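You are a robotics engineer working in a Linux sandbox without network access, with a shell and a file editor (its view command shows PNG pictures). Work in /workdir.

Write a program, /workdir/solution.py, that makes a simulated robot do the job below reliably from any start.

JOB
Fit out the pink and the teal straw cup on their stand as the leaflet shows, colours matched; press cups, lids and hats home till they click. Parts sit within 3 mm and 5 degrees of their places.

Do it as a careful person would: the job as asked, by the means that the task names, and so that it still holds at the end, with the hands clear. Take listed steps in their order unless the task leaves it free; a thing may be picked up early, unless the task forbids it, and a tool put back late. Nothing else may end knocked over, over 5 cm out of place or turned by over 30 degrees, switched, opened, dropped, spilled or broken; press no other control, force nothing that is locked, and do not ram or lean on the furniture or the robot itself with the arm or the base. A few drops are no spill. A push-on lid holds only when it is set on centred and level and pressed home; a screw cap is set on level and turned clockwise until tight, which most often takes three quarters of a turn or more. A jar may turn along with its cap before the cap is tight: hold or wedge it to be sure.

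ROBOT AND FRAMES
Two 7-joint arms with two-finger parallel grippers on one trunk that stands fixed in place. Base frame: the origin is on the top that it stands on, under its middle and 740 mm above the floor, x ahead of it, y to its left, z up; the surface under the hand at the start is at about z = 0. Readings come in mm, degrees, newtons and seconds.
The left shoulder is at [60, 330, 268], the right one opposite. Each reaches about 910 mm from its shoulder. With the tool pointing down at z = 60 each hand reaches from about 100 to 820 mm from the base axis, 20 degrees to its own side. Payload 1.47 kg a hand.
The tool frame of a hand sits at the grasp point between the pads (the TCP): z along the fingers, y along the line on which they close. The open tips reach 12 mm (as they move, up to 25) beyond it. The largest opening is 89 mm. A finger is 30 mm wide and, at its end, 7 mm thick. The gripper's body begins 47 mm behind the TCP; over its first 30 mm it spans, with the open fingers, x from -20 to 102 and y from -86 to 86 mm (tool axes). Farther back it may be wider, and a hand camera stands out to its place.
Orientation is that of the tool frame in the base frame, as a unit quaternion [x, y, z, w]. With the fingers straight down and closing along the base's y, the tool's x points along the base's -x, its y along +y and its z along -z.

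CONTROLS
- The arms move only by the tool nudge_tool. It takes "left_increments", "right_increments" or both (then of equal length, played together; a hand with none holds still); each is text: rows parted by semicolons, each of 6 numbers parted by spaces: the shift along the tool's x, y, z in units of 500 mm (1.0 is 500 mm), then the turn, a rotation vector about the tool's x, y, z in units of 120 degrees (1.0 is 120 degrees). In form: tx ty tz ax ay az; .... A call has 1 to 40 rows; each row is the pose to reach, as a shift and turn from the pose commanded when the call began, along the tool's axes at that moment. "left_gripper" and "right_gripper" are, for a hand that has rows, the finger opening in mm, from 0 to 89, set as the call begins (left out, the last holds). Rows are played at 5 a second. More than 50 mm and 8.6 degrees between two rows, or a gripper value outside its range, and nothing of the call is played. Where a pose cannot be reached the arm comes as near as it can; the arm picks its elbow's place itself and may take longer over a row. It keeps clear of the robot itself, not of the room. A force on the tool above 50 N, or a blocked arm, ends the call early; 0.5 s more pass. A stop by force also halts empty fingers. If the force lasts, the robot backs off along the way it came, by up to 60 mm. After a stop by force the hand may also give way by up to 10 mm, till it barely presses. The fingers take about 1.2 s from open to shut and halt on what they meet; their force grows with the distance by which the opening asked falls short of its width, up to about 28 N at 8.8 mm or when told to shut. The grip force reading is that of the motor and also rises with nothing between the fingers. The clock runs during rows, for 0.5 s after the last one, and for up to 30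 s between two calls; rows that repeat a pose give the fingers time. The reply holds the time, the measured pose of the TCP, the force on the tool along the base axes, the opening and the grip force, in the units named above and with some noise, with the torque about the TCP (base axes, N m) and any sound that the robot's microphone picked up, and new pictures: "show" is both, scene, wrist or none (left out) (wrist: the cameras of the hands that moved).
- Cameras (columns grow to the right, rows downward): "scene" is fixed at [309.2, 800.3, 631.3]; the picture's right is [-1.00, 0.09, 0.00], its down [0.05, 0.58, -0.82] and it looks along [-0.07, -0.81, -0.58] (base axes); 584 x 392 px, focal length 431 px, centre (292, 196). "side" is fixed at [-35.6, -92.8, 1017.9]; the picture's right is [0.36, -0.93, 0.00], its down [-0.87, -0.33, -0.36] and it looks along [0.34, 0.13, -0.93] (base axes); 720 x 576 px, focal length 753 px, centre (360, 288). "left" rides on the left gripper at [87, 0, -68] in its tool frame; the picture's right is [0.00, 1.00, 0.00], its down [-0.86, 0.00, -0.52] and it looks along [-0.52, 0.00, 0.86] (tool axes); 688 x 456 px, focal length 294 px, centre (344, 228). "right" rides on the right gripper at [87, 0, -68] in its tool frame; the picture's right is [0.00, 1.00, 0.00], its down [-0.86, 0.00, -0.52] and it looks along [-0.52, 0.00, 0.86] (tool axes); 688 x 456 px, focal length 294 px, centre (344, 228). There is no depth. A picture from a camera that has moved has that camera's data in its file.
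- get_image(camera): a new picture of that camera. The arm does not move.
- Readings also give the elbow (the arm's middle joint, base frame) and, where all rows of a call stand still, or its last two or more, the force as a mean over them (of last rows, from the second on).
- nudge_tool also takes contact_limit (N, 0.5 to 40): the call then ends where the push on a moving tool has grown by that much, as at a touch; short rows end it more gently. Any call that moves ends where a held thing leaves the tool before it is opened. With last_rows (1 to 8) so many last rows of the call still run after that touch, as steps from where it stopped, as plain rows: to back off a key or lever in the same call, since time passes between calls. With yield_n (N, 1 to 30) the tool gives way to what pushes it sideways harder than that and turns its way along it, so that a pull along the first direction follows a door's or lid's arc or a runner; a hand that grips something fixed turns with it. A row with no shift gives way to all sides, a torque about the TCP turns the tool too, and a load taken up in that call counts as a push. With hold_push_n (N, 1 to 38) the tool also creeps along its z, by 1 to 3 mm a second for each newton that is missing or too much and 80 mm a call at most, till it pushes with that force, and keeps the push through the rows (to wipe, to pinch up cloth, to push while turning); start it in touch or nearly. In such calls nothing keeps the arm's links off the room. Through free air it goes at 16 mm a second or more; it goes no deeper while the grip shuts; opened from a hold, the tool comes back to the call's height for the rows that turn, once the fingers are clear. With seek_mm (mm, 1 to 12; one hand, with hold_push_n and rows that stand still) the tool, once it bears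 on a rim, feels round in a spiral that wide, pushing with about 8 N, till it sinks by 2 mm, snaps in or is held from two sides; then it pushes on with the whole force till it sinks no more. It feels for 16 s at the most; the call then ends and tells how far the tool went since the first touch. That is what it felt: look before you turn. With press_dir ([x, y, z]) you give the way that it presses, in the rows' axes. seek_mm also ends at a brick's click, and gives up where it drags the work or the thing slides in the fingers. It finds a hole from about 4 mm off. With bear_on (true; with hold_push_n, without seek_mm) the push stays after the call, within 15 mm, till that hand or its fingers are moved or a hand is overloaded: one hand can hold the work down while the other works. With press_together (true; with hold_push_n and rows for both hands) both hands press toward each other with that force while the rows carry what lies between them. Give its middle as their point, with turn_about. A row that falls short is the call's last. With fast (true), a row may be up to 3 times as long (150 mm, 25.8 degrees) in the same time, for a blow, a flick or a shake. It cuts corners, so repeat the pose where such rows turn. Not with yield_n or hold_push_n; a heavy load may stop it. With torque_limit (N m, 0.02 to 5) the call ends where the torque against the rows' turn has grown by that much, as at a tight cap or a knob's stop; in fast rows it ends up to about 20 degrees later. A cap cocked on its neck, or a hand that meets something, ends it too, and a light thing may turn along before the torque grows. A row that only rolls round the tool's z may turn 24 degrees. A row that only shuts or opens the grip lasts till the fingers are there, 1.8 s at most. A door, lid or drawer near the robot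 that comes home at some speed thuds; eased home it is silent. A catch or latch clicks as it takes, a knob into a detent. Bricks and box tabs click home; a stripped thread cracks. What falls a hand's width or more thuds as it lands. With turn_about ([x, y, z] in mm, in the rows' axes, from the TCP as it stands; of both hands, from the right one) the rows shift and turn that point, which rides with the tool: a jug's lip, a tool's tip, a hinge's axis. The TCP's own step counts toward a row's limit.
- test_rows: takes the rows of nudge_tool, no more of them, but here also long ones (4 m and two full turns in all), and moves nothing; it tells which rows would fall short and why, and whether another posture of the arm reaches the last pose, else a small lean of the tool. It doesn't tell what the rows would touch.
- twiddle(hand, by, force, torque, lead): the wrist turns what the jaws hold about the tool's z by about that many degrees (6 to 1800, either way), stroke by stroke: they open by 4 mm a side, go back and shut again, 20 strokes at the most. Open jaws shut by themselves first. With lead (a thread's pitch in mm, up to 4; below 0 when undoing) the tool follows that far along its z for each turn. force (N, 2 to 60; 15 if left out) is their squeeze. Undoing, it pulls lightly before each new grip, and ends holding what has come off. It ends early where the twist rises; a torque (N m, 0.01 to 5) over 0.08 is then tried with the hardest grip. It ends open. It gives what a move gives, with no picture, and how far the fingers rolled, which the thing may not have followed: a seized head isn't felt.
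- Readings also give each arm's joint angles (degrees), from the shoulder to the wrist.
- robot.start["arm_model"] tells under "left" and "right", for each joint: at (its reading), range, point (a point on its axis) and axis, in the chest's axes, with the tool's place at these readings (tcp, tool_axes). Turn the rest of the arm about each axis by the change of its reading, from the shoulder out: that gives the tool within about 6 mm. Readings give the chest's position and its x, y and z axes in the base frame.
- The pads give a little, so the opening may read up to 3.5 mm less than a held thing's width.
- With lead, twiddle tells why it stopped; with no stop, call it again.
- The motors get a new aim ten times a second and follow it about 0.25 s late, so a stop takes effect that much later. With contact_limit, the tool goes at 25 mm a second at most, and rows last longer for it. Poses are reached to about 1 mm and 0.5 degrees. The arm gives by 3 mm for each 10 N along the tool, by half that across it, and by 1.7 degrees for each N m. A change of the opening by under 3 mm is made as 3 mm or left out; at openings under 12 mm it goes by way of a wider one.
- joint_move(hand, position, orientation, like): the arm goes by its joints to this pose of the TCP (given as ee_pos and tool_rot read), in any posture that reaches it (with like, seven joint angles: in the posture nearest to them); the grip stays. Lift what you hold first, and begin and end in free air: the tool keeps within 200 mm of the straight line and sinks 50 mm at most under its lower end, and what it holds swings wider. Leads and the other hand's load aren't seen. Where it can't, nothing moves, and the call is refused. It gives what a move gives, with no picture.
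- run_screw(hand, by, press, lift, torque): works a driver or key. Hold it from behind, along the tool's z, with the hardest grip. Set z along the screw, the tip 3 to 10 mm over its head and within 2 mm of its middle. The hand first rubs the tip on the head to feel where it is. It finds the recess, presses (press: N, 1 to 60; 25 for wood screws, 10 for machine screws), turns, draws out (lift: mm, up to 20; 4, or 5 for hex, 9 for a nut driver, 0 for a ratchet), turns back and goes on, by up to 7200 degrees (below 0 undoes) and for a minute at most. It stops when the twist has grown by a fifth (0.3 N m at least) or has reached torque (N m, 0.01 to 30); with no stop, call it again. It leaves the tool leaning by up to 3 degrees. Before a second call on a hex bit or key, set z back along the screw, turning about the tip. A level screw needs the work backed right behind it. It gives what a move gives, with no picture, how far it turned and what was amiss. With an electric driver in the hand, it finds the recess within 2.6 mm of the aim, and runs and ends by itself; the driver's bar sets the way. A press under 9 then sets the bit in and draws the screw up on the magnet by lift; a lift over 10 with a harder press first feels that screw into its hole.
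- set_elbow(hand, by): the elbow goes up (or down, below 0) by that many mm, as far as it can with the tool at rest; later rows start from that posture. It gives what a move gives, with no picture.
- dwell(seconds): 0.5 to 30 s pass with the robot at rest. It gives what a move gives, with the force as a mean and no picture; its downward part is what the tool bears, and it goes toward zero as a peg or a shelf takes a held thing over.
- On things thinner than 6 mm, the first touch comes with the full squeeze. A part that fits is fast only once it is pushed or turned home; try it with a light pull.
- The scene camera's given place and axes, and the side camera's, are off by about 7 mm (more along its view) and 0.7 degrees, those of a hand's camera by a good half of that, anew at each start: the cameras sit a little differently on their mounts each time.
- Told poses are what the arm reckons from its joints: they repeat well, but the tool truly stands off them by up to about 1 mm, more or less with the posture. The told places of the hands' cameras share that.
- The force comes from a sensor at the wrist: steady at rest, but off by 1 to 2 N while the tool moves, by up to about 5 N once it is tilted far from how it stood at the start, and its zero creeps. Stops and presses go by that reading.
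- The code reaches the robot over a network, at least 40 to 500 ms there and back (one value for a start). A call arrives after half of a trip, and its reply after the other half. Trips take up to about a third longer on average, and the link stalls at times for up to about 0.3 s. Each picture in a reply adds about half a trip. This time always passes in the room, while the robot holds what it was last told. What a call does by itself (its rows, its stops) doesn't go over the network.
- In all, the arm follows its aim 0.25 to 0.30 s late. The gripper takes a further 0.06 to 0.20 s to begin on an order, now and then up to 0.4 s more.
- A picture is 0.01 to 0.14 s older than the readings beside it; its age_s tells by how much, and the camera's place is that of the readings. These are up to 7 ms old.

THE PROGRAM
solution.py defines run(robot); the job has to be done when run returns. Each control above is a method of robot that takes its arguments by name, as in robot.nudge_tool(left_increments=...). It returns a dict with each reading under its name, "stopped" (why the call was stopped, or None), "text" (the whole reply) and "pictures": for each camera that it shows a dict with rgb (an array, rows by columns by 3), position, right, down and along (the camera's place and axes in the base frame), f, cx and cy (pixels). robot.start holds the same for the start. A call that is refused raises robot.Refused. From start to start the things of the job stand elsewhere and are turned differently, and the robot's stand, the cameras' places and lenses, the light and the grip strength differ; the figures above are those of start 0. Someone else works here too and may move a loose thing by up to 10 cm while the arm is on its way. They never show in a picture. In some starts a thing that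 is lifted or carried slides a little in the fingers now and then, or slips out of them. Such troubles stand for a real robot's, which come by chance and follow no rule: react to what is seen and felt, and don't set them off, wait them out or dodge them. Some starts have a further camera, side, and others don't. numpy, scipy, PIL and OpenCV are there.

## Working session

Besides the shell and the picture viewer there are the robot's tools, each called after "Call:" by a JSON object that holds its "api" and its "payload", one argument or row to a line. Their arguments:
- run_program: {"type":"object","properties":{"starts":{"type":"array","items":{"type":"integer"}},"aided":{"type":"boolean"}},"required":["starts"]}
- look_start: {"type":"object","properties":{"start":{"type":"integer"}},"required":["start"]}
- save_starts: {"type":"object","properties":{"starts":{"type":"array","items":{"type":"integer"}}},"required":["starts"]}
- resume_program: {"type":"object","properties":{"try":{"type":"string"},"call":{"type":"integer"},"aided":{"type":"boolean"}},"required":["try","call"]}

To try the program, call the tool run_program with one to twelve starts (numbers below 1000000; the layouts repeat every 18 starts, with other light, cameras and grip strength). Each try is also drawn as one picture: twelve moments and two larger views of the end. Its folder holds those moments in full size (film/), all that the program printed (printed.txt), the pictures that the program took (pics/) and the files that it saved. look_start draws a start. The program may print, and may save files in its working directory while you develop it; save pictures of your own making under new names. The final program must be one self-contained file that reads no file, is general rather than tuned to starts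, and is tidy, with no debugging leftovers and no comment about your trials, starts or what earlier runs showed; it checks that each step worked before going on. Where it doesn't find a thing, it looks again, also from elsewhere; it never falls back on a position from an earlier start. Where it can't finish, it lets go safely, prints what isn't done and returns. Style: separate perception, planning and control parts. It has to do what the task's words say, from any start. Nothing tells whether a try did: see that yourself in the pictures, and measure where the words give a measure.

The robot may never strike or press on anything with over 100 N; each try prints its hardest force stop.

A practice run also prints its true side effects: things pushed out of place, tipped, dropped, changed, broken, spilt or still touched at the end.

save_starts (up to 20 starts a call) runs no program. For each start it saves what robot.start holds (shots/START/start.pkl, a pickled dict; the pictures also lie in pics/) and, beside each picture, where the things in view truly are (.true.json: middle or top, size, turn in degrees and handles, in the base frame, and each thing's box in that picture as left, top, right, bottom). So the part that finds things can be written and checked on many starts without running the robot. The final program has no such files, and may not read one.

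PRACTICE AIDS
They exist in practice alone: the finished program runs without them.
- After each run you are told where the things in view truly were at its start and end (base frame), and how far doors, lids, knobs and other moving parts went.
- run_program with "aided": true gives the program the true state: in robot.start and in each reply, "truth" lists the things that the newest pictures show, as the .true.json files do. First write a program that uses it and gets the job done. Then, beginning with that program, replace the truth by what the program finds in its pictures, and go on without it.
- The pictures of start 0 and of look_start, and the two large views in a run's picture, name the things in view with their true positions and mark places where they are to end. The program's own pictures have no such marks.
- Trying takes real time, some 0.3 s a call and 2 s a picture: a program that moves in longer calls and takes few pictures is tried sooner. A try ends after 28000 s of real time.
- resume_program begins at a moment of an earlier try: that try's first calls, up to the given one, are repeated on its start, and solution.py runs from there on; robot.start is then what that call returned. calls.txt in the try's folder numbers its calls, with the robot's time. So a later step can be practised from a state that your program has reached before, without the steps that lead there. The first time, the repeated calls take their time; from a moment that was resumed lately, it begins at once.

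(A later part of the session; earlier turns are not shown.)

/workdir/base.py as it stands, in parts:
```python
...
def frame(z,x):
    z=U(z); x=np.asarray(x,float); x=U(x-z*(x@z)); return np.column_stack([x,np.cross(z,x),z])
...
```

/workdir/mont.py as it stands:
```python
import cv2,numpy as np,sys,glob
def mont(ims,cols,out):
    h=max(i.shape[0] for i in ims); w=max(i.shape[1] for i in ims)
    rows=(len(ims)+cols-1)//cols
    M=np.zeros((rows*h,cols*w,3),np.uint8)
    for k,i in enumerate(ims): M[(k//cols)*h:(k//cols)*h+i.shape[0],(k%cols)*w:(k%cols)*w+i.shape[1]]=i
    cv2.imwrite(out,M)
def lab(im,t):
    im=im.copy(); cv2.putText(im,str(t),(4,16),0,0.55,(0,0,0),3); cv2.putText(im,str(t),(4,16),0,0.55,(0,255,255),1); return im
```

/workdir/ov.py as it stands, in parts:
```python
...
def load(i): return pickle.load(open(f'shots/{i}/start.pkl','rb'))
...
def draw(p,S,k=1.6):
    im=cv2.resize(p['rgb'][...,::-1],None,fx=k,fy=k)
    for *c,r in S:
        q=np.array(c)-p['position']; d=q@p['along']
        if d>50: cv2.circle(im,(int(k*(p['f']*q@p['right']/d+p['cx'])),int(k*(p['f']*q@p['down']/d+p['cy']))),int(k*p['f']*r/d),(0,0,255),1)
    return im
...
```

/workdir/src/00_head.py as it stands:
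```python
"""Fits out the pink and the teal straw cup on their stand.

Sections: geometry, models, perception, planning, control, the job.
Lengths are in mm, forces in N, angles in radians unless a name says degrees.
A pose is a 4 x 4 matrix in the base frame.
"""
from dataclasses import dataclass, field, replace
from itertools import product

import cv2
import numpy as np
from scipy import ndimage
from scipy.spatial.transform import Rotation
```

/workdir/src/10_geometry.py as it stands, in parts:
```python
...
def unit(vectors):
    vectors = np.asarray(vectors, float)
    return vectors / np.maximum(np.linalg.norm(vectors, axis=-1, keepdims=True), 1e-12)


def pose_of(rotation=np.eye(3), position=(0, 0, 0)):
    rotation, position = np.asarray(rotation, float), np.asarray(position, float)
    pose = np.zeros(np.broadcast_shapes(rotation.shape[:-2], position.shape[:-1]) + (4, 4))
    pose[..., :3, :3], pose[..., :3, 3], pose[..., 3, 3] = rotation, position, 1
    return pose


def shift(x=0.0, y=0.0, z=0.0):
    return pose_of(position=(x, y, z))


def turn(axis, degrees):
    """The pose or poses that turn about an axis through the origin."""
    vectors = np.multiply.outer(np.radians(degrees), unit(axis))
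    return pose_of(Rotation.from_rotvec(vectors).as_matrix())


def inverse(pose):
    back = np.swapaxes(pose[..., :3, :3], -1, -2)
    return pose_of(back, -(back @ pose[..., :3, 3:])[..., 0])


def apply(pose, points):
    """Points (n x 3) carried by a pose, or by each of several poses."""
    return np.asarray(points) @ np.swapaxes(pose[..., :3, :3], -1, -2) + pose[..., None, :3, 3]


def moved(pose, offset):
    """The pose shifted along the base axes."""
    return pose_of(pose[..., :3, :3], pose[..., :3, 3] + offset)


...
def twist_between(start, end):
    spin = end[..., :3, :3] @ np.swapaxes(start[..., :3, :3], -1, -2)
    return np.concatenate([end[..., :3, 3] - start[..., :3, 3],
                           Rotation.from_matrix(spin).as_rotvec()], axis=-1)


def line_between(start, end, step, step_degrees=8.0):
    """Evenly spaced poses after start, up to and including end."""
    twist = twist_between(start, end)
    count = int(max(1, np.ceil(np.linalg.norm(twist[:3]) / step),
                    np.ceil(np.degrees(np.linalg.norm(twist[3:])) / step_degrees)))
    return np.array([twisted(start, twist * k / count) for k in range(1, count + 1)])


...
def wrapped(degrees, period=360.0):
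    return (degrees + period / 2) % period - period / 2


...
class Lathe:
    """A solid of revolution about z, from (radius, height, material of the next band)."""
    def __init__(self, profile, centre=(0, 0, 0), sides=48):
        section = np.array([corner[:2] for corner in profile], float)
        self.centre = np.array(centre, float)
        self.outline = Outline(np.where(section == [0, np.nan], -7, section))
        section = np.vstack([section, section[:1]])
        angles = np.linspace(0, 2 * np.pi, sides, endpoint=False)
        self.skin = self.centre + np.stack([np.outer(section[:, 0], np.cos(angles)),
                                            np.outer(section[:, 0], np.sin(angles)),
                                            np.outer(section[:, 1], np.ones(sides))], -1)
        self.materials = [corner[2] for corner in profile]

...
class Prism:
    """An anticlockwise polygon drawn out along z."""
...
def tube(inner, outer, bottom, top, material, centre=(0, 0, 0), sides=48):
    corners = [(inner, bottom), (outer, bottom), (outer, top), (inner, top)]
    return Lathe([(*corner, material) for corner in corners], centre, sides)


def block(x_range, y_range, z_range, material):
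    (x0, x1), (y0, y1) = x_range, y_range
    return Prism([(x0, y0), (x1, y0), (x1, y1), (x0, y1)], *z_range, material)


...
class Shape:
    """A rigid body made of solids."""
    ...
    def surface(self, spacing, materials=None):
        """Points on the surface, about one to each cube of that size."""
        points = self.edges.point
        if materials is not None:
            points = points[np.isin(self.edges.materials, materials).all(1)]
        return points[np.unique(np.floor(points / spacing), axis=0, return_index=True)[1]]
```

View /workdir/v/a.png

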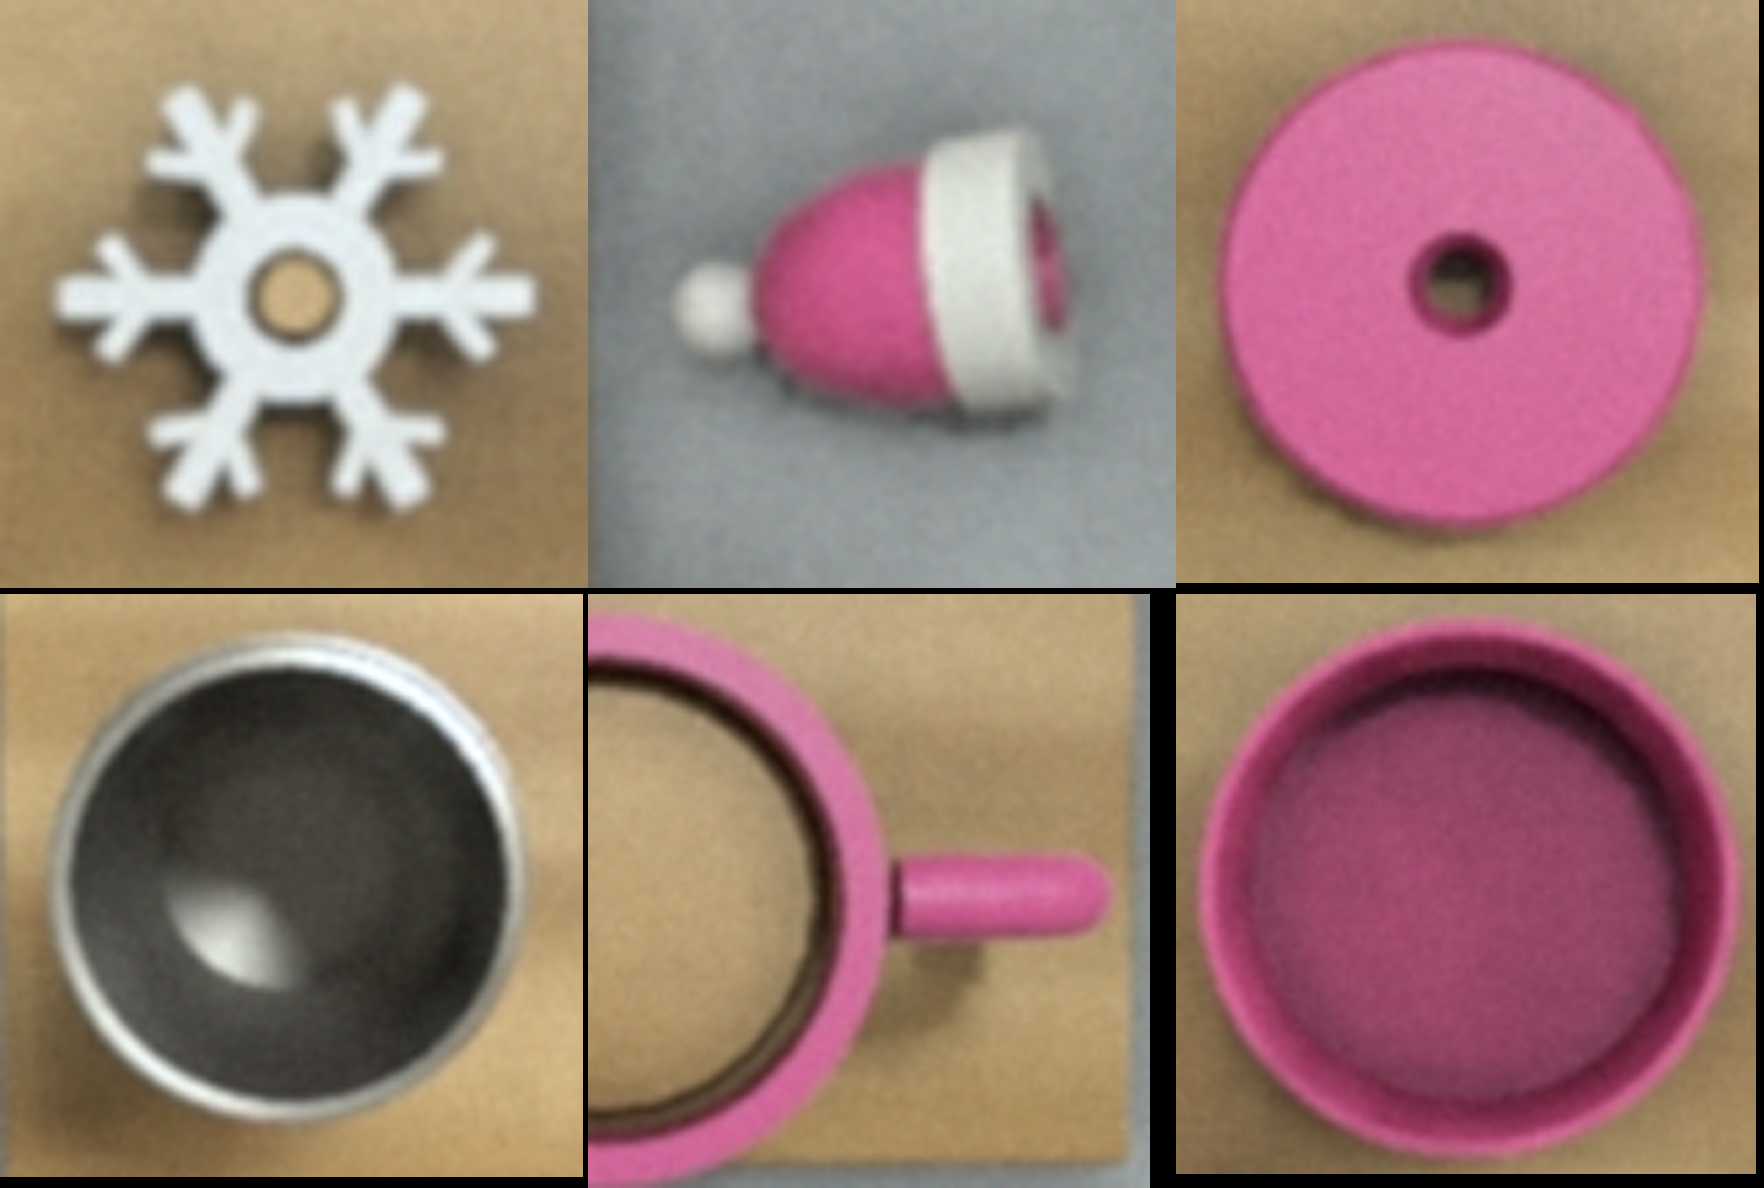

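```bash
cd /workdir; sed -i 's/self.outline = Outline(np.where(section == \[0, np.nan\], -7, section))/self.outline = Outline(section - [7, 0] * (section[:, :1] == 0))/' src/10_geometry.py
cat > src/25_robot.py <<'E'

# The robot. Its hand is described in the tool frame, as spheres (x, y, z, radius).

FULL_OPENING = 89.0
CAMERA_MOUNT = pose_of(np.array([Y, unit([-0.8558, 0, -0.5173]), unit([-0.5173, 0, 0.8558])]).T,
                       (87, 0, -68))
PALM_SPHERES = np.array([
    (4, -30, -70, 24), (4, 0, -70, 24), (4, 30, -70, 24), (0, -22, -105, 33), (0, 22, -105, 33),
    (0, -12, -140, 38), (0, 12, -140, 38), (0, 0, -175, 46), (-44, 0, -102, 27),
    (52, 0, -113, 10), (68, 0, -102, 10), (90, 0, -82, 23)])
MAST_SPHERES = np.array([(55, 0, 45, 45), (0, 0, 45, 50), (-60, 0, 60, 45)]
                        + [(-30 - 0.2 * z, 0, z, 25) for z in range(120, 700, 40)]
                        + [(-100, 0, 780, 75)])


def tip_depth(opening):
    """How far the finger tips reach beyond the TCP; they swing forward as they shut."""
    return np.sqrt(55.0 ** 2 - (opening / 2 - 9.0) ** 2) - 30.0


def finger_spheres(opening):
    pad, tip = opening / 2, tip_depth(opening)
    plate = [(x, pad + 3.5, tip - back, 3.5)
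             for x in (-12, -6, 0, 6, 12) for back in (3.5, 10, 17, 25, 34)]
    corners = [(x, pad + y, tip - 1, 1) for x in (-14, 14) for y in (1, 6)]
    links = [(0, pad + 8, tip - back, 7) for back in (17, 26, 35)]
    links += [(0, pad + 13, tip - 47, 14), (0, pad + 27, tip - 60, 13),
              (0, 43 + 0.39 * opening, -42 - 0.32 * opening, 13)]
    one = np.array(plate + corners + links)
    return np.vstack([one, one * [1, -1, 1, 1]])


def hand_spheres(opening):
    return np.vstack([finger_spheres(opening), PALM_SPHERES])


class Chain:
    """The kinematics of one arm. Postures are arrays of seven joint angles."""

    def __init__(self, model, chest, side):
        self.side = side
        self.rest = np.radians(model['at'])
        self.low, self.high = np.radians(model['range']).T
        self.points = np.array(model['point']) + chest
        self.axes = unit(model['axis'])
        self.rest_tool = pose_of(Rotation.from_matrix(np.transpose(model['tool_axes'])).as_matrix(),
                                 np.add(model['tcp'], chest))
        self.cross = np.cross(np.eye(3), self.axes[:, None])
        self.owners, self.spheres = self.link_spheres()

    def link_spheres(self):
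        """Spheres round the links at the rest posture, and the link that carries each."""
        _, shoulder, upper, elbow, wrist, _, flange = self.points
        outward = 1 if self.side == 'left' else -1
        across_shoulder, across_elbow, across_wrist = self.axes[1::2] * outward
        up, ahead = unit(upper - shoulder), -self.axes[4] * outward
        back = -self.rest_tool[:3, 2]
        spheres = [(0, shoulder - Z * drop, 52) for drop in (220, 160, 100, 50)]
        spheres += [(1, shoulder - across_shoulder * off, 50) for off in (0, 70)]
        spheres += [(2, shoulder + up * 70 - across_shoulder * 60, 48),
                    (2, shoulder + up * 130, 52), (3, shoulder + up * 190, 48),
                    (3, (shoulder + up * 200 + elbow) / 2, 48)]
        spheres += [(4, elbow + across_elbow * off, 46) for off in (0, 40, 75)]
        spheres += [(4, (elbow + wrist - ahead * 270) / 2 + across_elbow * 70, 45),
                    (4, wrist - ahead * 270 + across_elbow * 40, 45),
                    (4, wrist - ahead * 240, 46), (5, wrist - ahead * 175, 46),
                    (5, wrist - ahead * 115 + across_wrist * 45, 38),
                    (5, wrist - ahead * 55 + across_wrist * 72, 38),
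                    (5, wrist + across_wrist * 70, 42), (6, wrist - across_wrist * 15, 46)]
        spheres += [(6, flange + back * off, 44) for off in (55, 100, 125)]
        return (np.array([link for link, _, _ in spheres]),
                np.array([(*centre, radius) for _, centre, radius in spheres]))

    def links(self, postures):
        """How each link has moved from the rest posture: n x 8 poses."""
        change = (np.atleast_2d(postures) - self.rest)[..., None, None]
        spin = (np.eye(3) + np.sin(change) * self.cross
                + (1 - np.cos(change)) * (self.cross @ self.cross))
        joints = pose_of(spin, self.points - (spin @ self.points[..., None])[..., 0])
        links = [np.broadcast_to(np.eye(4), joints[:, 0].shape)]
        for joint in range(7):
            links.append(links[-1] @ joints[:, joint])
        return np.stack(links, 1)

    def tool(self, postures):
        return self.links(postures)[:, 7] @ self.rest_tool

    def sphere_centres(self, links):
        carriers = links[:, self.owners]
        return (carriers[..., :3, :3] @ self.spheres[:, :3, None])[..., 0] + carriers[..., :3, 3]

    def solve(self, postures, targets, rounds, hold_swivel=False):
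        """Damped least squares from the postures; also how far each misses its target."""
        postures = np.array(postures, float)
        lever = np.r_[np.ones(3), np.full(3, 250.0)]
        for step in range(rounds + 1):
            links = self.links(postures)
            tool = links[:, 7] @ self.rest_tool
            error = twist_between(tool, targets) * lever
            miss = np.linalg.norm(error, axis=1)
            if step == rounds or miss.max() < 0.02:
                return postures, miss
            axes = (links[:, :7, :3, :3] @ self.axes[..., None])[..., 0]
            points = (links[:, :7, :3, :3] @ self.points[..., None])[..., 0] + links[:, :7, :3, 3]
            rates = np.concatenate([np.cross(axes, tool[:, None, :3, 3] - points), axes], -1) * lever
            if hold_swivel:
                rates[:, 2] = 0
            damping = (4 + 0.15 * miss[:, None, None] ** 2) * np.eye(6)
            push = np.linalg.solve(np.swapaxes(rates, 1, 2) @ rates + damping, error[..., None])
            postures += (rates @ push)[..., 0]

    def solutions(self, targets, swivels):
        """Postures for each target (targets x seeds x 7), and which of them are valid."""
        wrists = [(0, 75), (80, 60), (-80, 60), (150, 50), (0, -45)]
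        seeds = np.radians([(0, -10, swivel, 120, roll, pitch, 0)
                            for swivel, (roll, pitch) in product(swivels, wrists)])
        postures = np.tile(seeds, (len(targets), 1))
        goals = np.repeat(targets, len(seeds), axis=0)
        offset = goals[:, :3, 3] - 250 * goals[:, :3, 2] - self.points[0]
        postures[:, 0] = (np.arctan2(offset[:, 1], offset[:, 0]) * self.axes[0, 2]
                          - postures[:, 2])
        tool = self.tool(postures)
        roll = np.arctan2(np.sum(goals[:, :3, 0] * tool[:, :3, 1], 1),
                          np.sum(goals[:, :3, 0] * tool[:, :3, 0], 1))
        postures[:, 6] = roll * np.sign(self.axes[6] @ self.rest_tool[:3, 2])
        postures, miss = self.solve(postures, goals, 22, hold_swivel=True)
        postures = np.radians(wrapped(np.degrees(postures)))
        valid = (miss < 0.3) & (self.joint_room(postures) > np.radians(4))
        return postures.reshape(len(targets), -1, 7), valid.reshape(len(targets), -1)

    def joint_room(self, postures):
        return np.minimum(postures - self.low, self.high - postures).min(-1)

E
cat > build.sh <<'E'
#!/bin/bash
# build.sh [extra files...] -> sol.py (library) and solution.py (library + extras)
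cd /workdir; cat src/*.py > sol.py; cat sol.py "$@" > solution.py
E
chmod +x build.sh; ./build.sh; cat > t_kin.py <<'E'
from sol import *
import pickle,re,time
from ov import draw,load
from mont import *
d=load(1); ch={h:Chain(d['arm_model'][h],d['chest position'],h) for h in ('left','right')}
for q,p in (([42.0,-1,0,0,0,0,0],0),):pass
for q,p in (([47.3, 20.1, -2.3, 117.2, 23.0, 66.1, -148.9],[306.1,21.6,79.2]),([38.7,-25.9,15.1,165.8,-2.6,42.8,-65.8],[239.9,-139.1,90.6]),([32.3, -24.6, 6.8, 128.8, 2.8, 75.5, 37.9],[330.0, -100.2, 299.7])):
    print(ch['right'].tool(np.radians(q))[0,:3,3]-p)
print(ch['left'].tool(np.radians([5.5, -39.6, 7.2, 135.5, 63.8, 78.1, 90.3]))[0,:3,3]-[329.9, 56.3, 439.3])
c=ch['right']
for q in ([51.1,-37.1,-1.1,127.1,-8.4,84.9,21],[40.1,-48.5,13.1,155,-6.3,78.5,-70],[37.6,-48.7,15.8,156.5,-4.5,76.7,0],[29.5,-63.4,20.0,161.4,-2.8,91.9,0],[40.0,-41.4,11.3,150.9,-1.1,72.3,0]):
    s=c.sphere_centres(c.links(np.radians(q)))[0]; y=s[:,1]-c.spheres[:,3]; print(y.min(),y.argmin())
for i in range(18):
    e=load(i); c=Chain(e['arm_model']['right'],e['chest position'],'right'); s=c.sphere_centres(c.links(c.rest))[0]; print(i,round((s[:,1]-c.spheres[:,3]).min()),end='; ')
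rng=np.random.default_rng(0)
T=np.array([shift(*rng.uniform([200,-400,30],[450,100,250]))@turn(Z,rng.uniform(0,360))@turn(Y,180+rng.uniform(-60,60)) for _ in range(200)])
t=time.time(); Q,v=ch['right'].solutions(T,(0,30,60,-30)); print('\n',time.time()-t,v.any(1).mean(),v.mean(0).round(2))
ims=[]
for i,c in ((15,'scene'),(9,'scene'),(9,'side'),(3,'scene')):
    d=load(i); S=[MAST_SPHERES]
    for h in ('left','right'):
        k=Chain(d['arm_model'][h],d['chest position'],h); S.append(k.spheres); S.append(np.c_[apply(k.rest_tool,PALM_SPHERES[:,:3]),PALM_SPHERES[:,3]])
    ims.append(draw(d['pictures'][c],np.vstack(S),1.3 if c=='scene' else 1.0))
mont(ims,2,'v/a.png')
E
python3 t_kin.py
```

```text
8 [(600, 547), (650, 535), (700, 524), (750, 513), (800, 502)]
9 [(600, 596), (650, 553), (700, 509), (750, 466), (800, 422)] [(600, 592), (650, 549), (700, 507), (750, 464), (800, 422)]
15 [(600, 607), (650, 555), (700, 504), (750, 452), (800, 401)]
14 [(600, 508), (650, 488), (700, 469), (750, 449), (800, 430)]
[-0.17990621 -0.34544601 -0.35681771]
[-0.1792217   0.18197827 -0.12123148]
[-0.34563521  0.24826435 -0.02640719]
[ 0.12259539 -0.11435097 -0.31394043]
-529.6563065525921 12
-535.1235326568055 12
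-527.6705337830944 12
-534.2657204490057 12
-517.1789559061381 12
0 -455; 1 -437; 2 -580; 3 -529; 4 -573; 5 -470; 6 -554; 7 -475; 8 -613; 9 -511; 10 -457; 11 -518; 12 -555; 13 -532; 14 -400; 15 -471; 16 -509; 17 -445; 
 0.36076903343200684 0.985 [0.84 0.85 0.86 0.8  0.69 0.86 0.86 0.86 0.79 0.68 0.77 0.78 0.76 0.71
 0.64 0.87 0.86 0.88 0.82 0.68]
```

View /workdir/v/a.png

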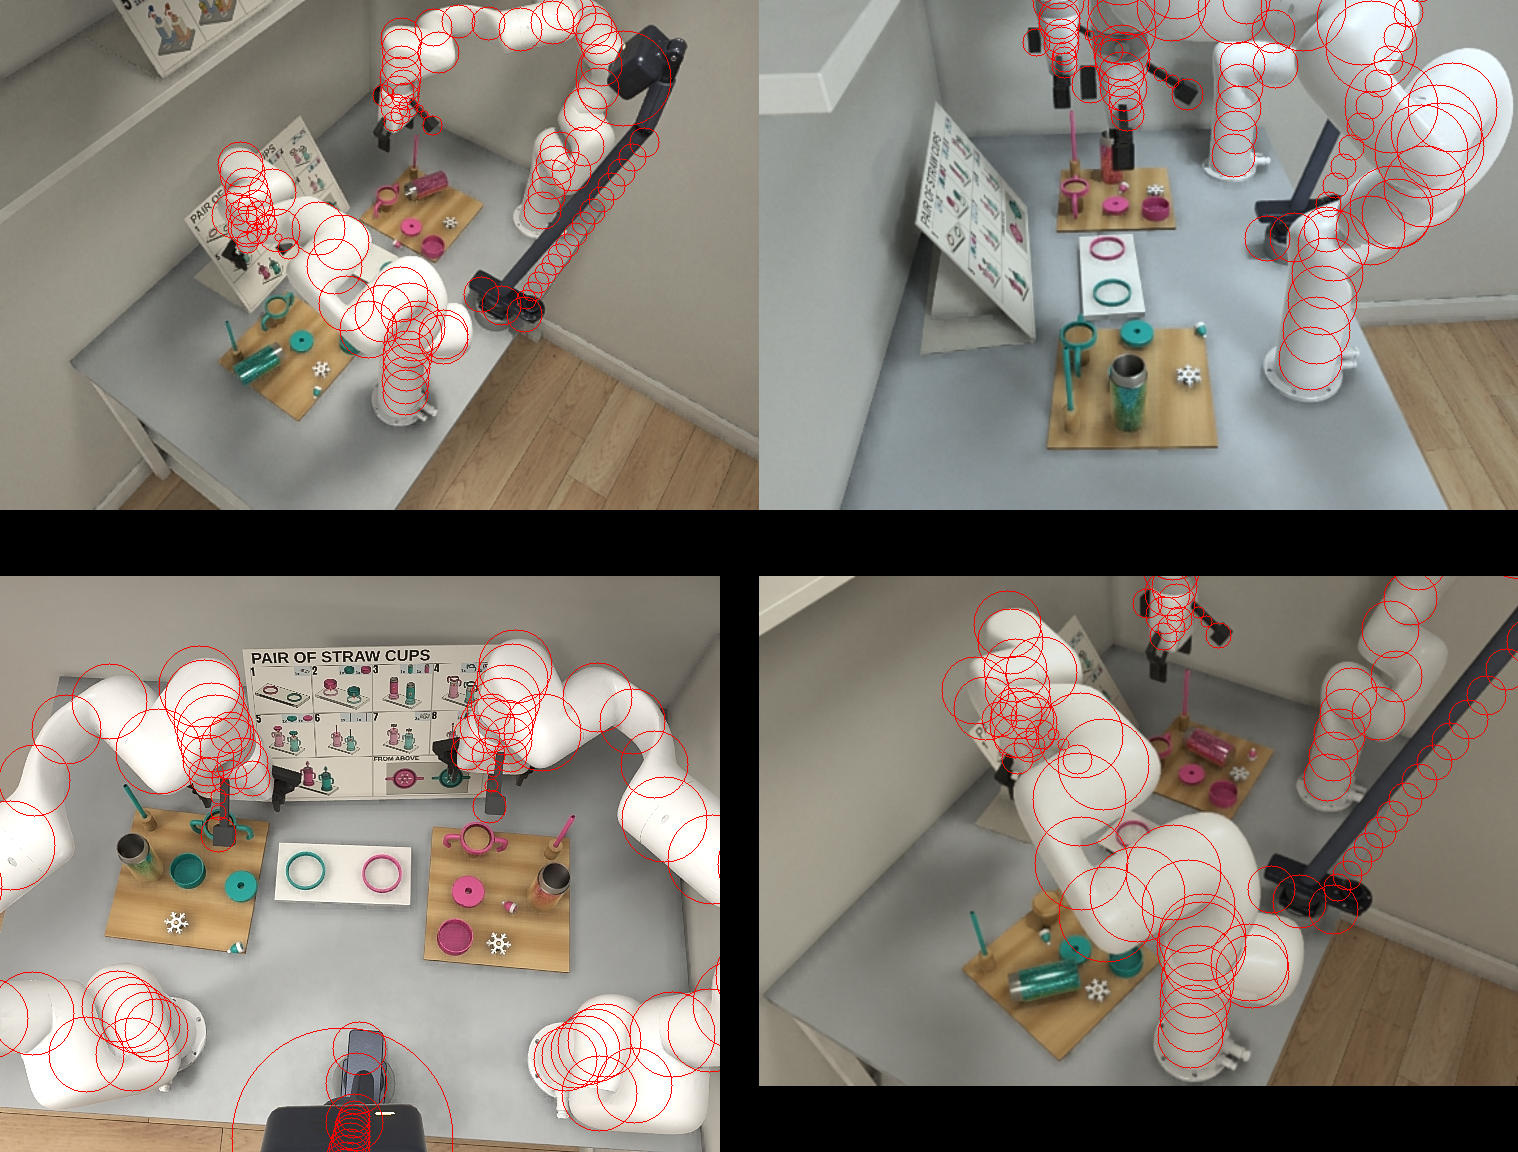

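```bash
cd /workdir; python3 - <<'E'
import re
s=open('src/25_robot.py').read()
s=s.replace("""MAST_SPHERES = np.array([(55, 0, 45, 45), (0, 0, 45, 50), (-60, 0, 60, 45)]
                        + [(-30 - 0.2 * z, 0, z, 25) for z in range(120, 700, 40)]""","""MAST_SPHERES = np.array([(55, 0, 70, 42), (0, 0, 45, 55), (-60, 0, 70, 45)]
                        + [(10 - 0.25 * z, 0, z, 28) for z in range(120, 700, 40)]""")
s=s.replace("(4, elbow + across_elbow * off, 46) for off in (0, 40, 75)","(4, elbow + across_elbow * off, 53) for off in (0, 40, 78)")
s=s.replace("(2, shoulder + up * 130, 52), (3, shoulder + up * 190, 48)","(2, shoulder + up * 130, 58), (3, shoulder + up * 190, 52)")
s=s.replace("(3, (shoulder + up * 200 + elbow) / 2, 48)","(3, (shoulder + up * 200 + elbow) / 2, 52)")
open('src/25_robot.py','w').write(s)
E
cat > src/20_parts.py <<'E'

# =====================================================================================
# Models. A part's origin is the middle of its underside, its z axis points up when fitted.
# =====================================================================================

PAINT, WHITE, STEEL, GLITTER, WOOD, BLACK, PINK, TEAL = range(8)
COLOUR_NAMES = {PINK: 'pink', TEAL: 'teal'}


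def painted(corners, material=PAINT):
    return [(*corner, material) for corner in corners]


def snowflake_outline():
    half_arm = [(9.0, 1.7), (13.0, 1.7), (16.1, 5.7), (17.8, 4.4), (15.8, 1.7), (21.0, 1.7)]
    arm = [(x, -y) for x, y in half_arm] + half_arm[::-1] + [(7.97, 4.6)]
    return np.vstack([apply(turn(Z, 60 * k), np.c_[arm, np.zeros(len(arm))])[:, :2]
                      for k in range(6)])


def handle_spine(side):
    bend = [(28, 51), (36, 51.5), (44, 50), (50, 45), (53.5, 37), (54, 28), (53, 18), (50, 10),
            (45, 3)]
    return [(side * x, z) for x, z in bend]


BOOT = Shape(Lathe(painted([(0, 0), (30, 0), (30, 26), (28, 26), (27.4, 3), (0, 3)])))
CUP = Shape(Lathe(painted([(0, 0)], STEEL) + painted([(25, 0), (27, 2)], GLITTER)
                  + painted([(27, 95), (24, 97), (24, 115), (22, 115), (22, 3), (0, 3)], STEEL)))
HANDLES = Shape(tube(24.7, 29, 45, 57, PAINT),
                Rod(handle_spine(1), 4, PAINT), Rod(handle_spine(-1), 4, PAINT))
LID = Shape(Lathe(painted([(4.5, 0), (21.5, 0), (21.5, 8), (28.5, 8), (28.5, 17), (27.5, 18),
                           (6, 18), (4.5, 15)])))
STRAW = Shape(tube(3, 4, 0, 165, PAINT, sides=24))
CHARM = Shape(Prism(snowflake_outline(), 0, 8, WHITE), spacing=1.5)
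HAT = Shape(Lathe(painted([(4.3, 0), (9, 0), (9, 6.5)], WHITE)
                  + painted([(8, 6.5), (7.8, 10), (7, 14), (5.4, 17.5), (3.6, 19.6)])
                  + painted([(1.8, 20.8), (3, 22.2), (3.3, 23.7), (2.9, 25.3), (1.7, 26.6), (0, 27)], WHITE)
                  + painted([(0, 12), (4.3, 12)]), sides=32), spacing=1.5)

STAND_TOP = 15.0
SEAT_OFFSETS = {PINK: -65.0, TEAL: 65.0}
STAND = Shape(block((-120, 120), (-55, 55), (0, STAND_TOP), WHITE),
              *(tube(31, 35, STAND_TOP, 25, colour, (x, 0, 0))
                for colour, x in SEAT_OFFSETS.items()))
BOARD_TOP = 8.0
E
cat > src/50_planning.py <<'E'

# =====================================================================================
# Planning
# =====================================================================================

FAR = 70.0
SWIVELS = (0, 30, 60, -30)
JOINT_WEIGHTS = np.array([1.0, 1.0, 0.8, 0.8, 0.5, 0.5, 0.3])


class NoWay(Exception):
    """No safe motion was found for what was asked."""


class Planner:
    """Finds postures and routes that keep one arm, its hand and its load clear."""

    def __init__(self, world, arm, other):
        self.world, self.arm, self.other = world, arm, other
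        self.random = np.random.default_rng(0)

    def hand_gaps(self, tools, opening, load=None, skip=()):
        """The least distance from the hand and its load to the things, for each tool pose."""
        spheres = hand_spheres(opening)
        spheres[-len(PALM_SPHERES):, 3] += 4
        if load is not None:
            points = apply(load.grip, load.shape.surface(6.0))
            spheres = np.vstack([spheres, np.c_[points, np.zeros(len(points))]])
            skip = (*skip, load)
        gaps = self.world.distance(apply(tools, spheres[:, :3]), skip) - spheres[:, 3]
        return gaps.min(-1)

    def arm_gaps(self, postures):
        """The least distance from the arm to the things, the room and the rest of the robot."""
        chain = self.arm.chain
        links = chain.links(postures)
        centres, radii = chain.sphere_centres(links), chain.spheres[:, 3]
        free = chain.owners >= 1
        gaps = (self.world.distance(centres[:, free]) - radii[free]).min(1)
        hand = np.vstack([PALM_SPHERES, (0, -45, -20, 45), (0, 45, -20, 45)])
        centres = np.hstack([centres, apply(links[:, 7] @ chain.rest_tool, hand[:, :3])])
        radii = np.r_[radii, hand[:, 3]]
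        owners = np.r_[chain.owners, np.full(len(hand), 7)]

        def least(moving, others, other_radii):
            apart = centres[:, moving, None] - others[..., None, :, :]
            apart = np.sqrt(np.einsum('...i,...i', apart, apart))
            return (apart - radii[moving, None] - other_radii).min((1, 2))

        fixed = np.vstack([MAST_SPHERES, self.other.spheres()])
        trunk, forearm = owners <= 3, owners == 4
        return np.min([gaps, least(owners >= 3, fixed[:, :3], fixed[:, 3]) - 10,
                       least(owners >= 6, centres[:, trunk], radii[trunk]),
                       least(owners >= 7, centres[:, forearm], radii[forearm])], axis=0)

    def postures(self, tools, near=None):
        """The best posture for each tool pose, and its cost, infinite where there is none."""
        near = self.arm.posture if near is None else near
        options, valid = self.arm.chain.solutions(tools, SWIVELS)
        costs = np.full(valid.shape, np.inf)
        if valid.any():
            found = options[valid]
            gaps = self.arm_gaps(found)
            room = np.degrees(self.arm.chain.joint_room(found))
            straight_wrist = np.exp(-(np.degrees(found[:, 5]) / 16) ** 2)
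            cost = (6 * np.exp(-gaps / 15) + 6 * np.exp(-room / 8) + 3 * straight_wrist
                    + 0.3 * np.abs(found - near) @ JOINT_WEIGHTS + 0.4 * np.abs(found[:, 4]))
            costs[valid] = np.where(gaps > 12, cost, np.inf)
        rows, best = np.arange(len(tools)), costs.argmin(1)
        return options[rows, best], costs[rows, best]

    def glide(self, posture, *tools):
        """The posture after straight tool moves through these poses, or None if unsafe."""
        chain, passed = self.arm.chain, [posture]
        for goal in tools:
            for tool in line_between(chain.tool(passed[-1])[0], goal, 25.0):
                reached, miss = chain.solve(passed[-1][None], tool[None], 6)
                if miss[0] > 0.5 or np.abs(reached[0] - passed[-1]).max() > np.radians(22):
                    return None
                passed.append(reached[0])
        passed = np.array(passed)
        if chain.joint_room(passed).min() < np.radians(3) or self.arm_gaps(passed).min() < 6:
            return None
        return passed[-1]

    def gaps(self, postures):
        tools = self.arm.chain.tool(postures)
        return np.minimum(self.arm_gaps(postures),
                          self.hand_gaps(tools, self.arm.opening, self.arm.load))

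    def route(self, goal):
        """Postures to pass through, by joint moves, from the present one to the goal."""
        chain, ends = self.arm.chain, np.array([self.arm.posture, goal])
        end_gaps = self.gaps(ends)
        nodes, needs = list(ends), list(np.minimum(end_gaps - 2, 20))
        raised = [chain.solve(ends, moved(chain.tool(ends), Z * rise), 12)[0]
                  for rise in (50, 110, 180)]
        offered = np.vstack(raised)
        blocked, free = set(), set()
        for spread in (0, 12, 22, 35):
            if spread:
                shares = self.random.uniform(-0.1, 1.1, (70, 1))
                offered = (raised[1][0] + shares * (raised[1][1] - raised[1][0])
                           + np.radians(spread) * self.random.normal(size=(70, 7)))
            usable = (chain.joint_room(offered) > np.radians(4)) & (self.gaps(offered) > 20)
            nodes += list(offered[usable][:25])
            needs += [18.0] * (len(nodes) - len(needs))
            path = self.search(np.array(nodes), needs, blocked, free)
            if path is not None:
                return [stop for a, b in zip(path, path[1:]) for stop in self.split(a, b)]
        raise NoWay('no clear route')

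    def search(self, nodes, needs, blocked, free):
        """The shortest clear path from node 0 to node 1; edges are checked when wanted."""
        lengths = np.linalg.norm((nodes[:, None] - nodes) * JOINT_WEIGHTS, axis=-1) + 0.25
        for _ in range(60):
            for a, b in blocked:
                lengths[a, b] = lengths[b, a] = np.inf
            before = csgraph.dijkstra(lengths, indices=1, return_predecessors=True)[1]
            if before[0] < 0:
                return None
            path = [0]
            while path[-1] != 1:
                path.append(before[path[-1]])
            for a, b in zip(path, path[1:]):
                if (a, b) not in free and not self.edge_clear(nodes[[a, b]], needs[a], needs[b]):
                    blocked.add((a, b))
                    break
                free.add((a, b))
            else:
                return nodes[path]
        return None

    def edge_clear(self, ends, need_first, need_last):
        count = int(np.abs(ends[1] - ends[0]) @ (600, 600, 450, 450, 280, 280, 130) / 16) + 3
        travel = np.linspace(0, 1, count)
        needs = np.min([need_first + 0.6 * np.arange(count), np.full(count, 18.0),
                        need_last + 0.6 * np.arange(count)[::-1]], axis=0)
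        postures = ends[0] + travel[:, None] * (ends[1] - ends[0])
        coarse = slice(2, None, 5)
        return ((self.gaps(postures[coarse]) >= needs[coarse]).all()
                and (self.gaps(postures) >= needs).all())

    def split(self, start, end):
        """Cuts a joint move into pieces over which the tool stays near a straight line."""
        places = self.arm.chain.tool(np.linspace(start, end, 9))[:, :3, 3]
        bulge = np.linalg.norm(places - np.linspace(places[0], places[-1], 9), axis=1).max()
        sink = min(places[0, 2], places[-1, 2]) - places[:, 2].min()
        if bulge < 120 and sink < 30:
            return [end]
        middle = (start + end) / 2
        return self.split(start, middle) + self.split(middle, end)

E
cat > src/60_control.py <<'E'

# =====================================================================================
# Control
# =====================================================================================

class Mishap(Exception):
    """Something did not go as planned; the step is to be looked at and tried again."""


class Arm:
    """One arm with its hand and its camera. aim is the commanded pose, pose the measured."""

    def __init__(self, robot, side):
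        self.robot, self.side = robot, side
        self.chain = Chain(robot.start['arm_model'][side], robot.start['chest position'], side)
        self.lens = Lens()
        self.load = None
        self.read(robot.start)
        self.aim, self.opening = self.pose, self.width

    def read(self, reply):
        def value(name):
            return np.array(reply[f'{self.side}_{name}'], float)

        self.pose = pose_of(Rotation.from_quat(value('tool_rot')).as_matrix(), value('ee_pos'))
        self.posture = np.radians(value('joint angles'))
        self.force, self.width = value('contact_force'), float(value('gripper_width'))
        self.reply = reply
        if 'commanded pose is now the measured one' in reply['text']:
            self.aim = self.pose
        return reply

    def spheres(self):
        """The room that this arm takes up now."""
        links = self.chain.links(self.posture)
        hand = np.vstack([PALM_SPHERES, (0, -45, -20, 45), (0, 45, -20, 45)])
        return np.vstack([np.c_[self.chain.sphere_centres(links)[0], self.chain.spheres[:, 3]],
                          np.c_[apply(self.pose, hand[:, :3]), hand[:, 3]]])

    def play(self, poses, opening=None, **options):
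        """One nudge through the given tool poses."""
        steps = inverse(self.aim) @ np.array(poses)
        rows = np.c_[steps[:, :3, 3] / 500,
                     Rotation.from_matrix(steps[:, :3, :3]).as_rotvec(degrees=True) / 120]
        options[f'{self.side}_increments'] = ';'.join(
            ' '.join(f'{number:.6f}' for number in row) for row in rows)
        if opening is not None:
            options[f'{self.side}_gripper'] = self.opening = float(opening)
        reply = self.robot.nudge_tool(**options)
        self.aim = poses[-1]
        return self.read(reply)

    def glide(self, goal, step=30.0, rest=0, **options):
        """A straight move through free air, then some rows at rest."""
        poses = list(line_between(self.aim, goal, step)) + [goal] * rest
        for first in range(0, len(poses), 40):
            if self.play(poses[first:first + 40], **options)['stopped']:
                raise Mishap(f'the {self.side} arm was stopped: {self.reply["stopped"]}')

    def swing(self, postures):
        """Joint moves through the given postures."""
        for posture in postures:
            tool = self.chain.tool(posture)[0]
            try:
                reply = self.robot.joint_move(
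                    hand=self.side, position=tool[:3, 3].tolist(),
                    orientation=Rotation.from_matrix(tool[:3, :3]).as_quat().tolist(),
                    like=np.degrees(posture).tolist())
            except self.robot.Refused as refusal:
                raise Mishap(f'the {self.side} arm refused a move: {refusal}') from refusal
            self.aim = tool
            if self.read(reply)['stopped']:
                raise Mishap(f'the {self.side} arm was stopped: {reply["stopped"]}')

    def set_fingers(self, opening):
        self.play([self.aim] * 2, opening)

    def wait(self, seconds=0.5):
        return self.read(self.robot.dwell(seconds=seconds))

    def look(self):
        """A picture from this hand's camera, which must be at rest."""
        picture = self.robot.get_image(camera=self.side)['pictures'][self.side]
        return View(picture, self.lens, self.width)

E
cat > src/30_world.py <<'E'

@dataclass(eq=False)
class Thing:
    """A rigid thing in the room. While it is held, grip is its pose in the tool frame."""
    name: str
    shape: Shape
    pose: np.ndarray
    colour: int = None
    grip: np.ndarray = None

    def distance(self, points):
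        return self.shape.distance(apply(inverse(self.pose), points))

    @property
    def middle(self):
        return apply(self.pose, [self.shape.middle])[0]


@dataclass
class World:
    """The things on the table, and the free room round them."""
    things: list = field(default_factory=list)
    right_wall: float = -485.0
    front_wall: float = 690.0
    shelf: tuple = (455.0, 650.0)

    def distance(self, points, skip=()):
        """From points to the nearest thing or wall, up to FAR."""
        flat = points.reshape(-1, 3)
        x, y, z = flat.T
        gaps = np.minimum.reduce([z, y - self.right_wall, self.front_wall - x,
                                  np.maximum(self.shelf[0] - x, self.shelf[1] - z)]).clip(None, FAR)
        for thing in self.things:
            if thing in skip or thing.grip is not None:
                continue
            corners = apply(thing.pose, list(product(*zip(thing.shape.low, thing.shape.high))))
            outside = np.maximum(corners.min(0) - flat, flat - corners.max(0))
            near = np.flatnonzero((outside < np.maximum(gaps, 0)[:, None]).all(1))
            if len(near):
                gaps[near] = np.minimum(gaps[near], thing.distance(flat[near]))
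        return gaps.reshape(points.shape[:-1])

E
cat > src/40_perception.py <<'E'

# =====================================================================================
# Perception
# =====================================================================================

@dataclass
class Lens:
    """How a hand camera truly sits, relative to its told place."""
    error: np.ndarray = field(default_factory=lambda: np.eye(4))


class View:
    def __init__(self, picture, lens, opening):
        self.picture, self.lens, self.opening = picture, lens, opening
E
sed -i 's/^from scipy import ndimage/from scipy import ndimage\nfrom scipy.sparse import csgraph/' src/00_head.py
cat > dev_collect.py <<'E'

def camera_tool(eye, target, right):
    along = unit(np.subtract(target, eye)); right = unit(right - along * (right @ along))
    return pose_of(np.array([right, np.cross(along, right), along]).T, eye) @ inverse(CAMERA_MOUNT)

import pickle
def run(robot):
    arms = {s: Arm(robot, s) for s in ('left', 'right')}
    world = World([Thing('zone', Shape(block((100,700),(-600,600),(0,190),WOOD),spacing=100), np.eye(4)),
                   Thing('leaf', Shape(block((-10,300),(-450,450),(0,10),WOOD),spacing=100), shift(430,0,0)@turn(Y,-62))])
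    r = arms['right']; world.right_wall = min(-485, (r.spheres()[:,1]-r.spheres()[:,3]).min()-5)
    plan = {'left': Planner(world, arms['left'], arms['right']), 'right': Planner(world, arms['right'], arms['left'])}
    log = []
    def go(s, tool):
        q, c = plan[s].postures(tool[None]); print(s, tool[:3,3].round(), np.degrees(q[0]).round(), c)
        path = plan[s].route(q[0]); arms[s].swing(path); print(len(path), np.degrees(arms[s].posture-q[0]).round(1), arms[s].reply['time'])
    def shot(s):
        arms[s].wait(); o = robot.get_image(camera=s); log.append((s, arms[s].width, o['pictures'][s], o.get('truth')))
    sign = {'left': 1, 'right': -1}
    def view(s, x, y):
        go(s, camera_tool((x, sign[s]*y, 370), (x*0.6+0.4*330, sign[s]*y, 0), Y)); shot(s)
    view('left', 380, 330); 
    view('right', 290, 20); view('right', 400, 140); view('right', 280, 220); view('right', 380, 300)
    view('left', 280, 430); view('left', 290, 220); view('left', 400, 100)
    pickle.dump((robot.start, log), open('log.pkl', 'wb'))
E
cat > fake.py <<'E'
import pickle,numpy as np,sys,time
from scipy.spatial.transform import Rotation as Rot
class Fake:
    """kinematic stand-in"""
    class Refused(Exception): pass
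    def __init__(s,i,M):
        s.M=M; s.start=pickle.load(open(f'shots/{i}/start.pkl','rb')); s.ch={h:M.Chain(s.start['arm_model'][h],s.start['chest position'],h) for h in('left','right')}
        s.q={h:s.ch[h].rest.copy() for h in s.ch}; s.w={h:88.7 for h in s.ch}; s.n=0
    def reply(s):
        s.n+=1; o={'text':'','stopped':None,'time':s.n}
        for h in s.ch:
            T=s.ch[h].tool(s.q[h])[0]; o[h+'_ee_pos']=T[:3,3]; o[h+'_tool_rot']=Rot.from_matrix(T[:3,:3]).as_quat(); o[h+'_joint angles']=np.degrees(s.q[h]); o[h+'_contact_force']=[0,0,0]; o[h+'_gripper_width']=s.w[h]
        return o
    def joint_move(s,hand,position,orientation,like): s.q[hand]=np.radians(like); return s.reply()
    def dwell(s,seconds): return s.reply()
    def get_image(s,camera): return {'pictures':s.start['pictures']}
    def nudge_tool(s,**k):
        for h in s.ch:
            if h+'_increments' in k:
                T=s.ch[h].tool(s.q[h])[0]
                for row in k[h+'_increments'].split(';'):
                    r=np.array(row.split(),float); G=T@s.M.pose_of(Rot.from_rotvec(r[3:]*120,degrees=True).as_matrix(),r[:3]*500)
                    s.q[h]=s.ch[h].solve(s.q[h][None],G[None],10)[0][0]
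                s.w[h]=k.get(h+'_gripper',s.w[h])
        return s.reply()
if __name__=='__main__':
    import solution as M
    for i in sys.argv[1:]:
        t=time.time(); M.run(Fake(int(i),M)); print('==',i,time.time()-t)
E
./build.sh dev_collect.py; python3 fake.py 15 14; for i in 0 1 2 3 4 5 6 7 8 9 10 11 12 13 16 17; do python3 fake.py $i 2>&1 | tail -1; done; rm log.pkl
```

```text
left [414. 330. 265.] [ -0.   6.   0. 104.  -0. 105. 180.] [inf]
solution.NoWay: no clear route
solution.NoWay: no clear route
solution.NoWay: no clear route
solution.NoWay: no clear route
solution.NoWay: no clear route
solution.NoWay: no clear route
solution.NoWay: no clear route
solution.NoWay: no clear route
solution.NoWay: no clear route
solution.NoWay: no clear route
solution.NoWay: no clear route
solution.NoWay: no clear route
solution.NoWay: no clear route
solution.NoWay: no clear route
solution.NoWay: no clear route
solution.NoWay: no clear routeTraceback (most recent call last):
  File "/workdir/fake.py", line 29, in <module>
    t=time.time(); M.run(Fake(int(i),M)); print('==',i,time.time()-t)
                   ~~~~~^^^^^^^^^^^^^^^^
  File "/workdir/solution.py", line 760, in run
    view('left', 380, 330);
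    ~~~~^^^^^^^^^^^^^^^^^^
  File "/workdir/solution.py", line 759, in view
    go(s, camera_tool((x, sign[s]*y, 370), (x*0.6+0.4*330, sign[s]*y, 0), Y)); shot(s)
    ~~^^^^^^^^^^^^^^^^^^^^^^^^^^^^^^^^^^^^^^^^^^^^^^^^^^^^^^^^^^^^^^^^^^^^^^^
  File "/workdir/solution.py", line 754, in go
    path = plan[s].route(q[0]); arms[s].swing(path); print(len(path), np.degrees(arms[s].posture-q[0]).round(1), arms[s].reply['time'])
  File "/workdir/solution.py", line 611, in route
    raise NoWay('no clear route')
solution.NoWay: no clear route
rm: cannot remove 'log.pkl': No such file or directory
```

```bash
cd /workdir; python3 - <<'E'
s=open('dev_collect.py').read()
s=s.replace("""    def go(s, tool):
        q, c = plan[s].postures(tool[None]); print(s, tool[:3,3].round(), np.degrees(q[0]).round(), c)
""","""    def go(s, tools, extra=0):
        q, c = plan[s].postures(np.array(tools)); c = c + extra + np.where(plan[s].hand_gaps(np.array(tools), arms[s].opening) < 15, np.inf, 0); k = c.argmin(); q = q[k:k+1]; print(s, tools[k][:3,3].round(), np.degrees(q[0]).round(), c[k])
        if not np.isfinite(c[k]): raise NoWay('view')
""")
s=s.replace("go(s, camera_tool((x, sign[s]*y, 370), (x*0.6+0.4*330, sign[s]*y, 0), Y)); shot(s)","rolls=np.arange(-60,61,15); go(s, [camera_tool((x, sign[s]*y, 380), (x*0.6+0.4*330, sign[s]*y, 0), turn(Z,a)[:3,1]) for a in rolls], abs(rolls)/50); shot(s)")
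open('dev_collect.py','w').write(s)
E
./build.sh dev_collect.py; python3 fake.py 15 14; for i in 0 1 2 3 4 5 6 7 8 9 10 11 12 13 16 17; do python3 fake.py $i 2>&1 | tail -1; done; rm -f log.pkl
```

```text
left [394. 296. 276.] [ 20.  -7.   0. 117. -19.  97. 141.] inf
solution.NoWay: view
solution.NoWay: view
solution.NoWay: view
solution.NoWay: view
solution.NoWay: view
solution.NoWay: view
solution.NoWay: view
solution.NoWay: view
solution.NoWay: view
solution.NoWay: view
solution.NoWay: view
solution.NoWay: view
solution.NoWay: view
solution.NoWay: view
solution.NoWay: view
solution.NoWay: viewTraceback (most recent call last):
  File "/workdir/fake.py", line 29, in <module>
    t=time.time(); M.run(Fake(int(i),M)); print('==',i,time.time()-t)
                   ~~~~~^^^^^^^^^^^^^^^^
  File "/workdir/solution.py", line 761, in run
    view('left', 380, 330);
    ~~~~^^^^^^^^^^^^^^^^^^
  File "/workdir/solution.py", line 760, in view
    rolls=np.arange(-60,61,15); go(s, [camera_tool((x, sign[s]*y, 380), (x*0.6+0.4*330, sign[s]*y, 0), turn(Z,a)[:3,1]) for a in rolls], abs(rolls)/50); shot(s)
                                ~~^^^^^^^^^^^^^^^^^^^^^^^^^^^^^^^^^^^^^^^^^^^^^^^^^^^^^^^^^^^^^^^^^^^^^^^^^^^^^^^^^^^^^^^^^^^^^^^^^^^^^^^^^^^^^^^^^^^^^
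  File "/workdir/solution.py", line 754, in go
    if not np.isfinite(c[k]): raise NoWay('view')
                              ^^^^^^^^^^^^^^^^^^^
solution.NoWay: view
```

```bash
cd /workdir; cat > t.py <<'E'
from solution import *
from fake import Fake
import solution as M
r=Fake(15,M); a=Arm(r,'left'); b=Arm(r,'right'); w=World(); p=Planner(w,a,b)
q=np.radians([[20,-7,0,117,-19,97,141]]); print(p.arm_gaps(q),p.arm_gaps(a.posture[None]))
c=a.chain; L=c.links(q); S=c.sphere_centres(L)[0]; print(np.c_[c.owners,S,c.spheres[:,3],w.distance(S)-c.spheres[:,3]].round())
print(c.axes[4], c.points[4]-c.points[3], b.chain.axes[4], b.chain.points[4]-b.chain.points[3])
E
python3 t.py
```

```text
[12.] [12.]
[[  0.  60. 330.  48.  52.  -4.]
 [  0.  60. 330. 108.  52.  18.]
 [  0.  60. 330. 168.  52.  18.]
 [  0.  60. 330. 218.  52.  18.]
 [  1.  60. 330. 268.  50.  20.]
 [  1.  36. 264. 268.  50.  20.]
 [  2.  31. 276. 337.  48.  22.]
 [  2.  45. 335. 397.  58.  12.]
 [  3.  38. 338. 456.  52.  18.]
 [  3.  56. 331. 516.  52.  18.]
 [  4.  75. 324. 565.  53.  17.]
 [  4.  89. 362. 565.  53.  17.]
 [  4. 102. 398. 565.  53.  17.]
 [  4. 144. 374. 589.  45.  25.]
 [  4. 178. 329. 613.  45.  25.]
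 [  4. 191. 282. 603.  46.  24.]
 [  5. 248. 261. 581.  46.  24.]
 [  5. 320. 280. 574.  38.  32.]
 [  5. 385. 284. 561.  38.  32.]
 [  5. 433. 265. 542.  42.  28.]
 [  6. 396. 192. 516.  46.  24.]
 [  6. 455. 204. 451.  44.  26.]
 [  6. 468. 183. 489.  44.  26.]
 [  6. 476. 172. 510.  44.  26.]]
[-0.91471517  0.22070366  0.33850561] [342.6 -62.  -45.5] [ 0.75606424  0.62077064 -0.20739019] [274.7 218.8   4.6]
```

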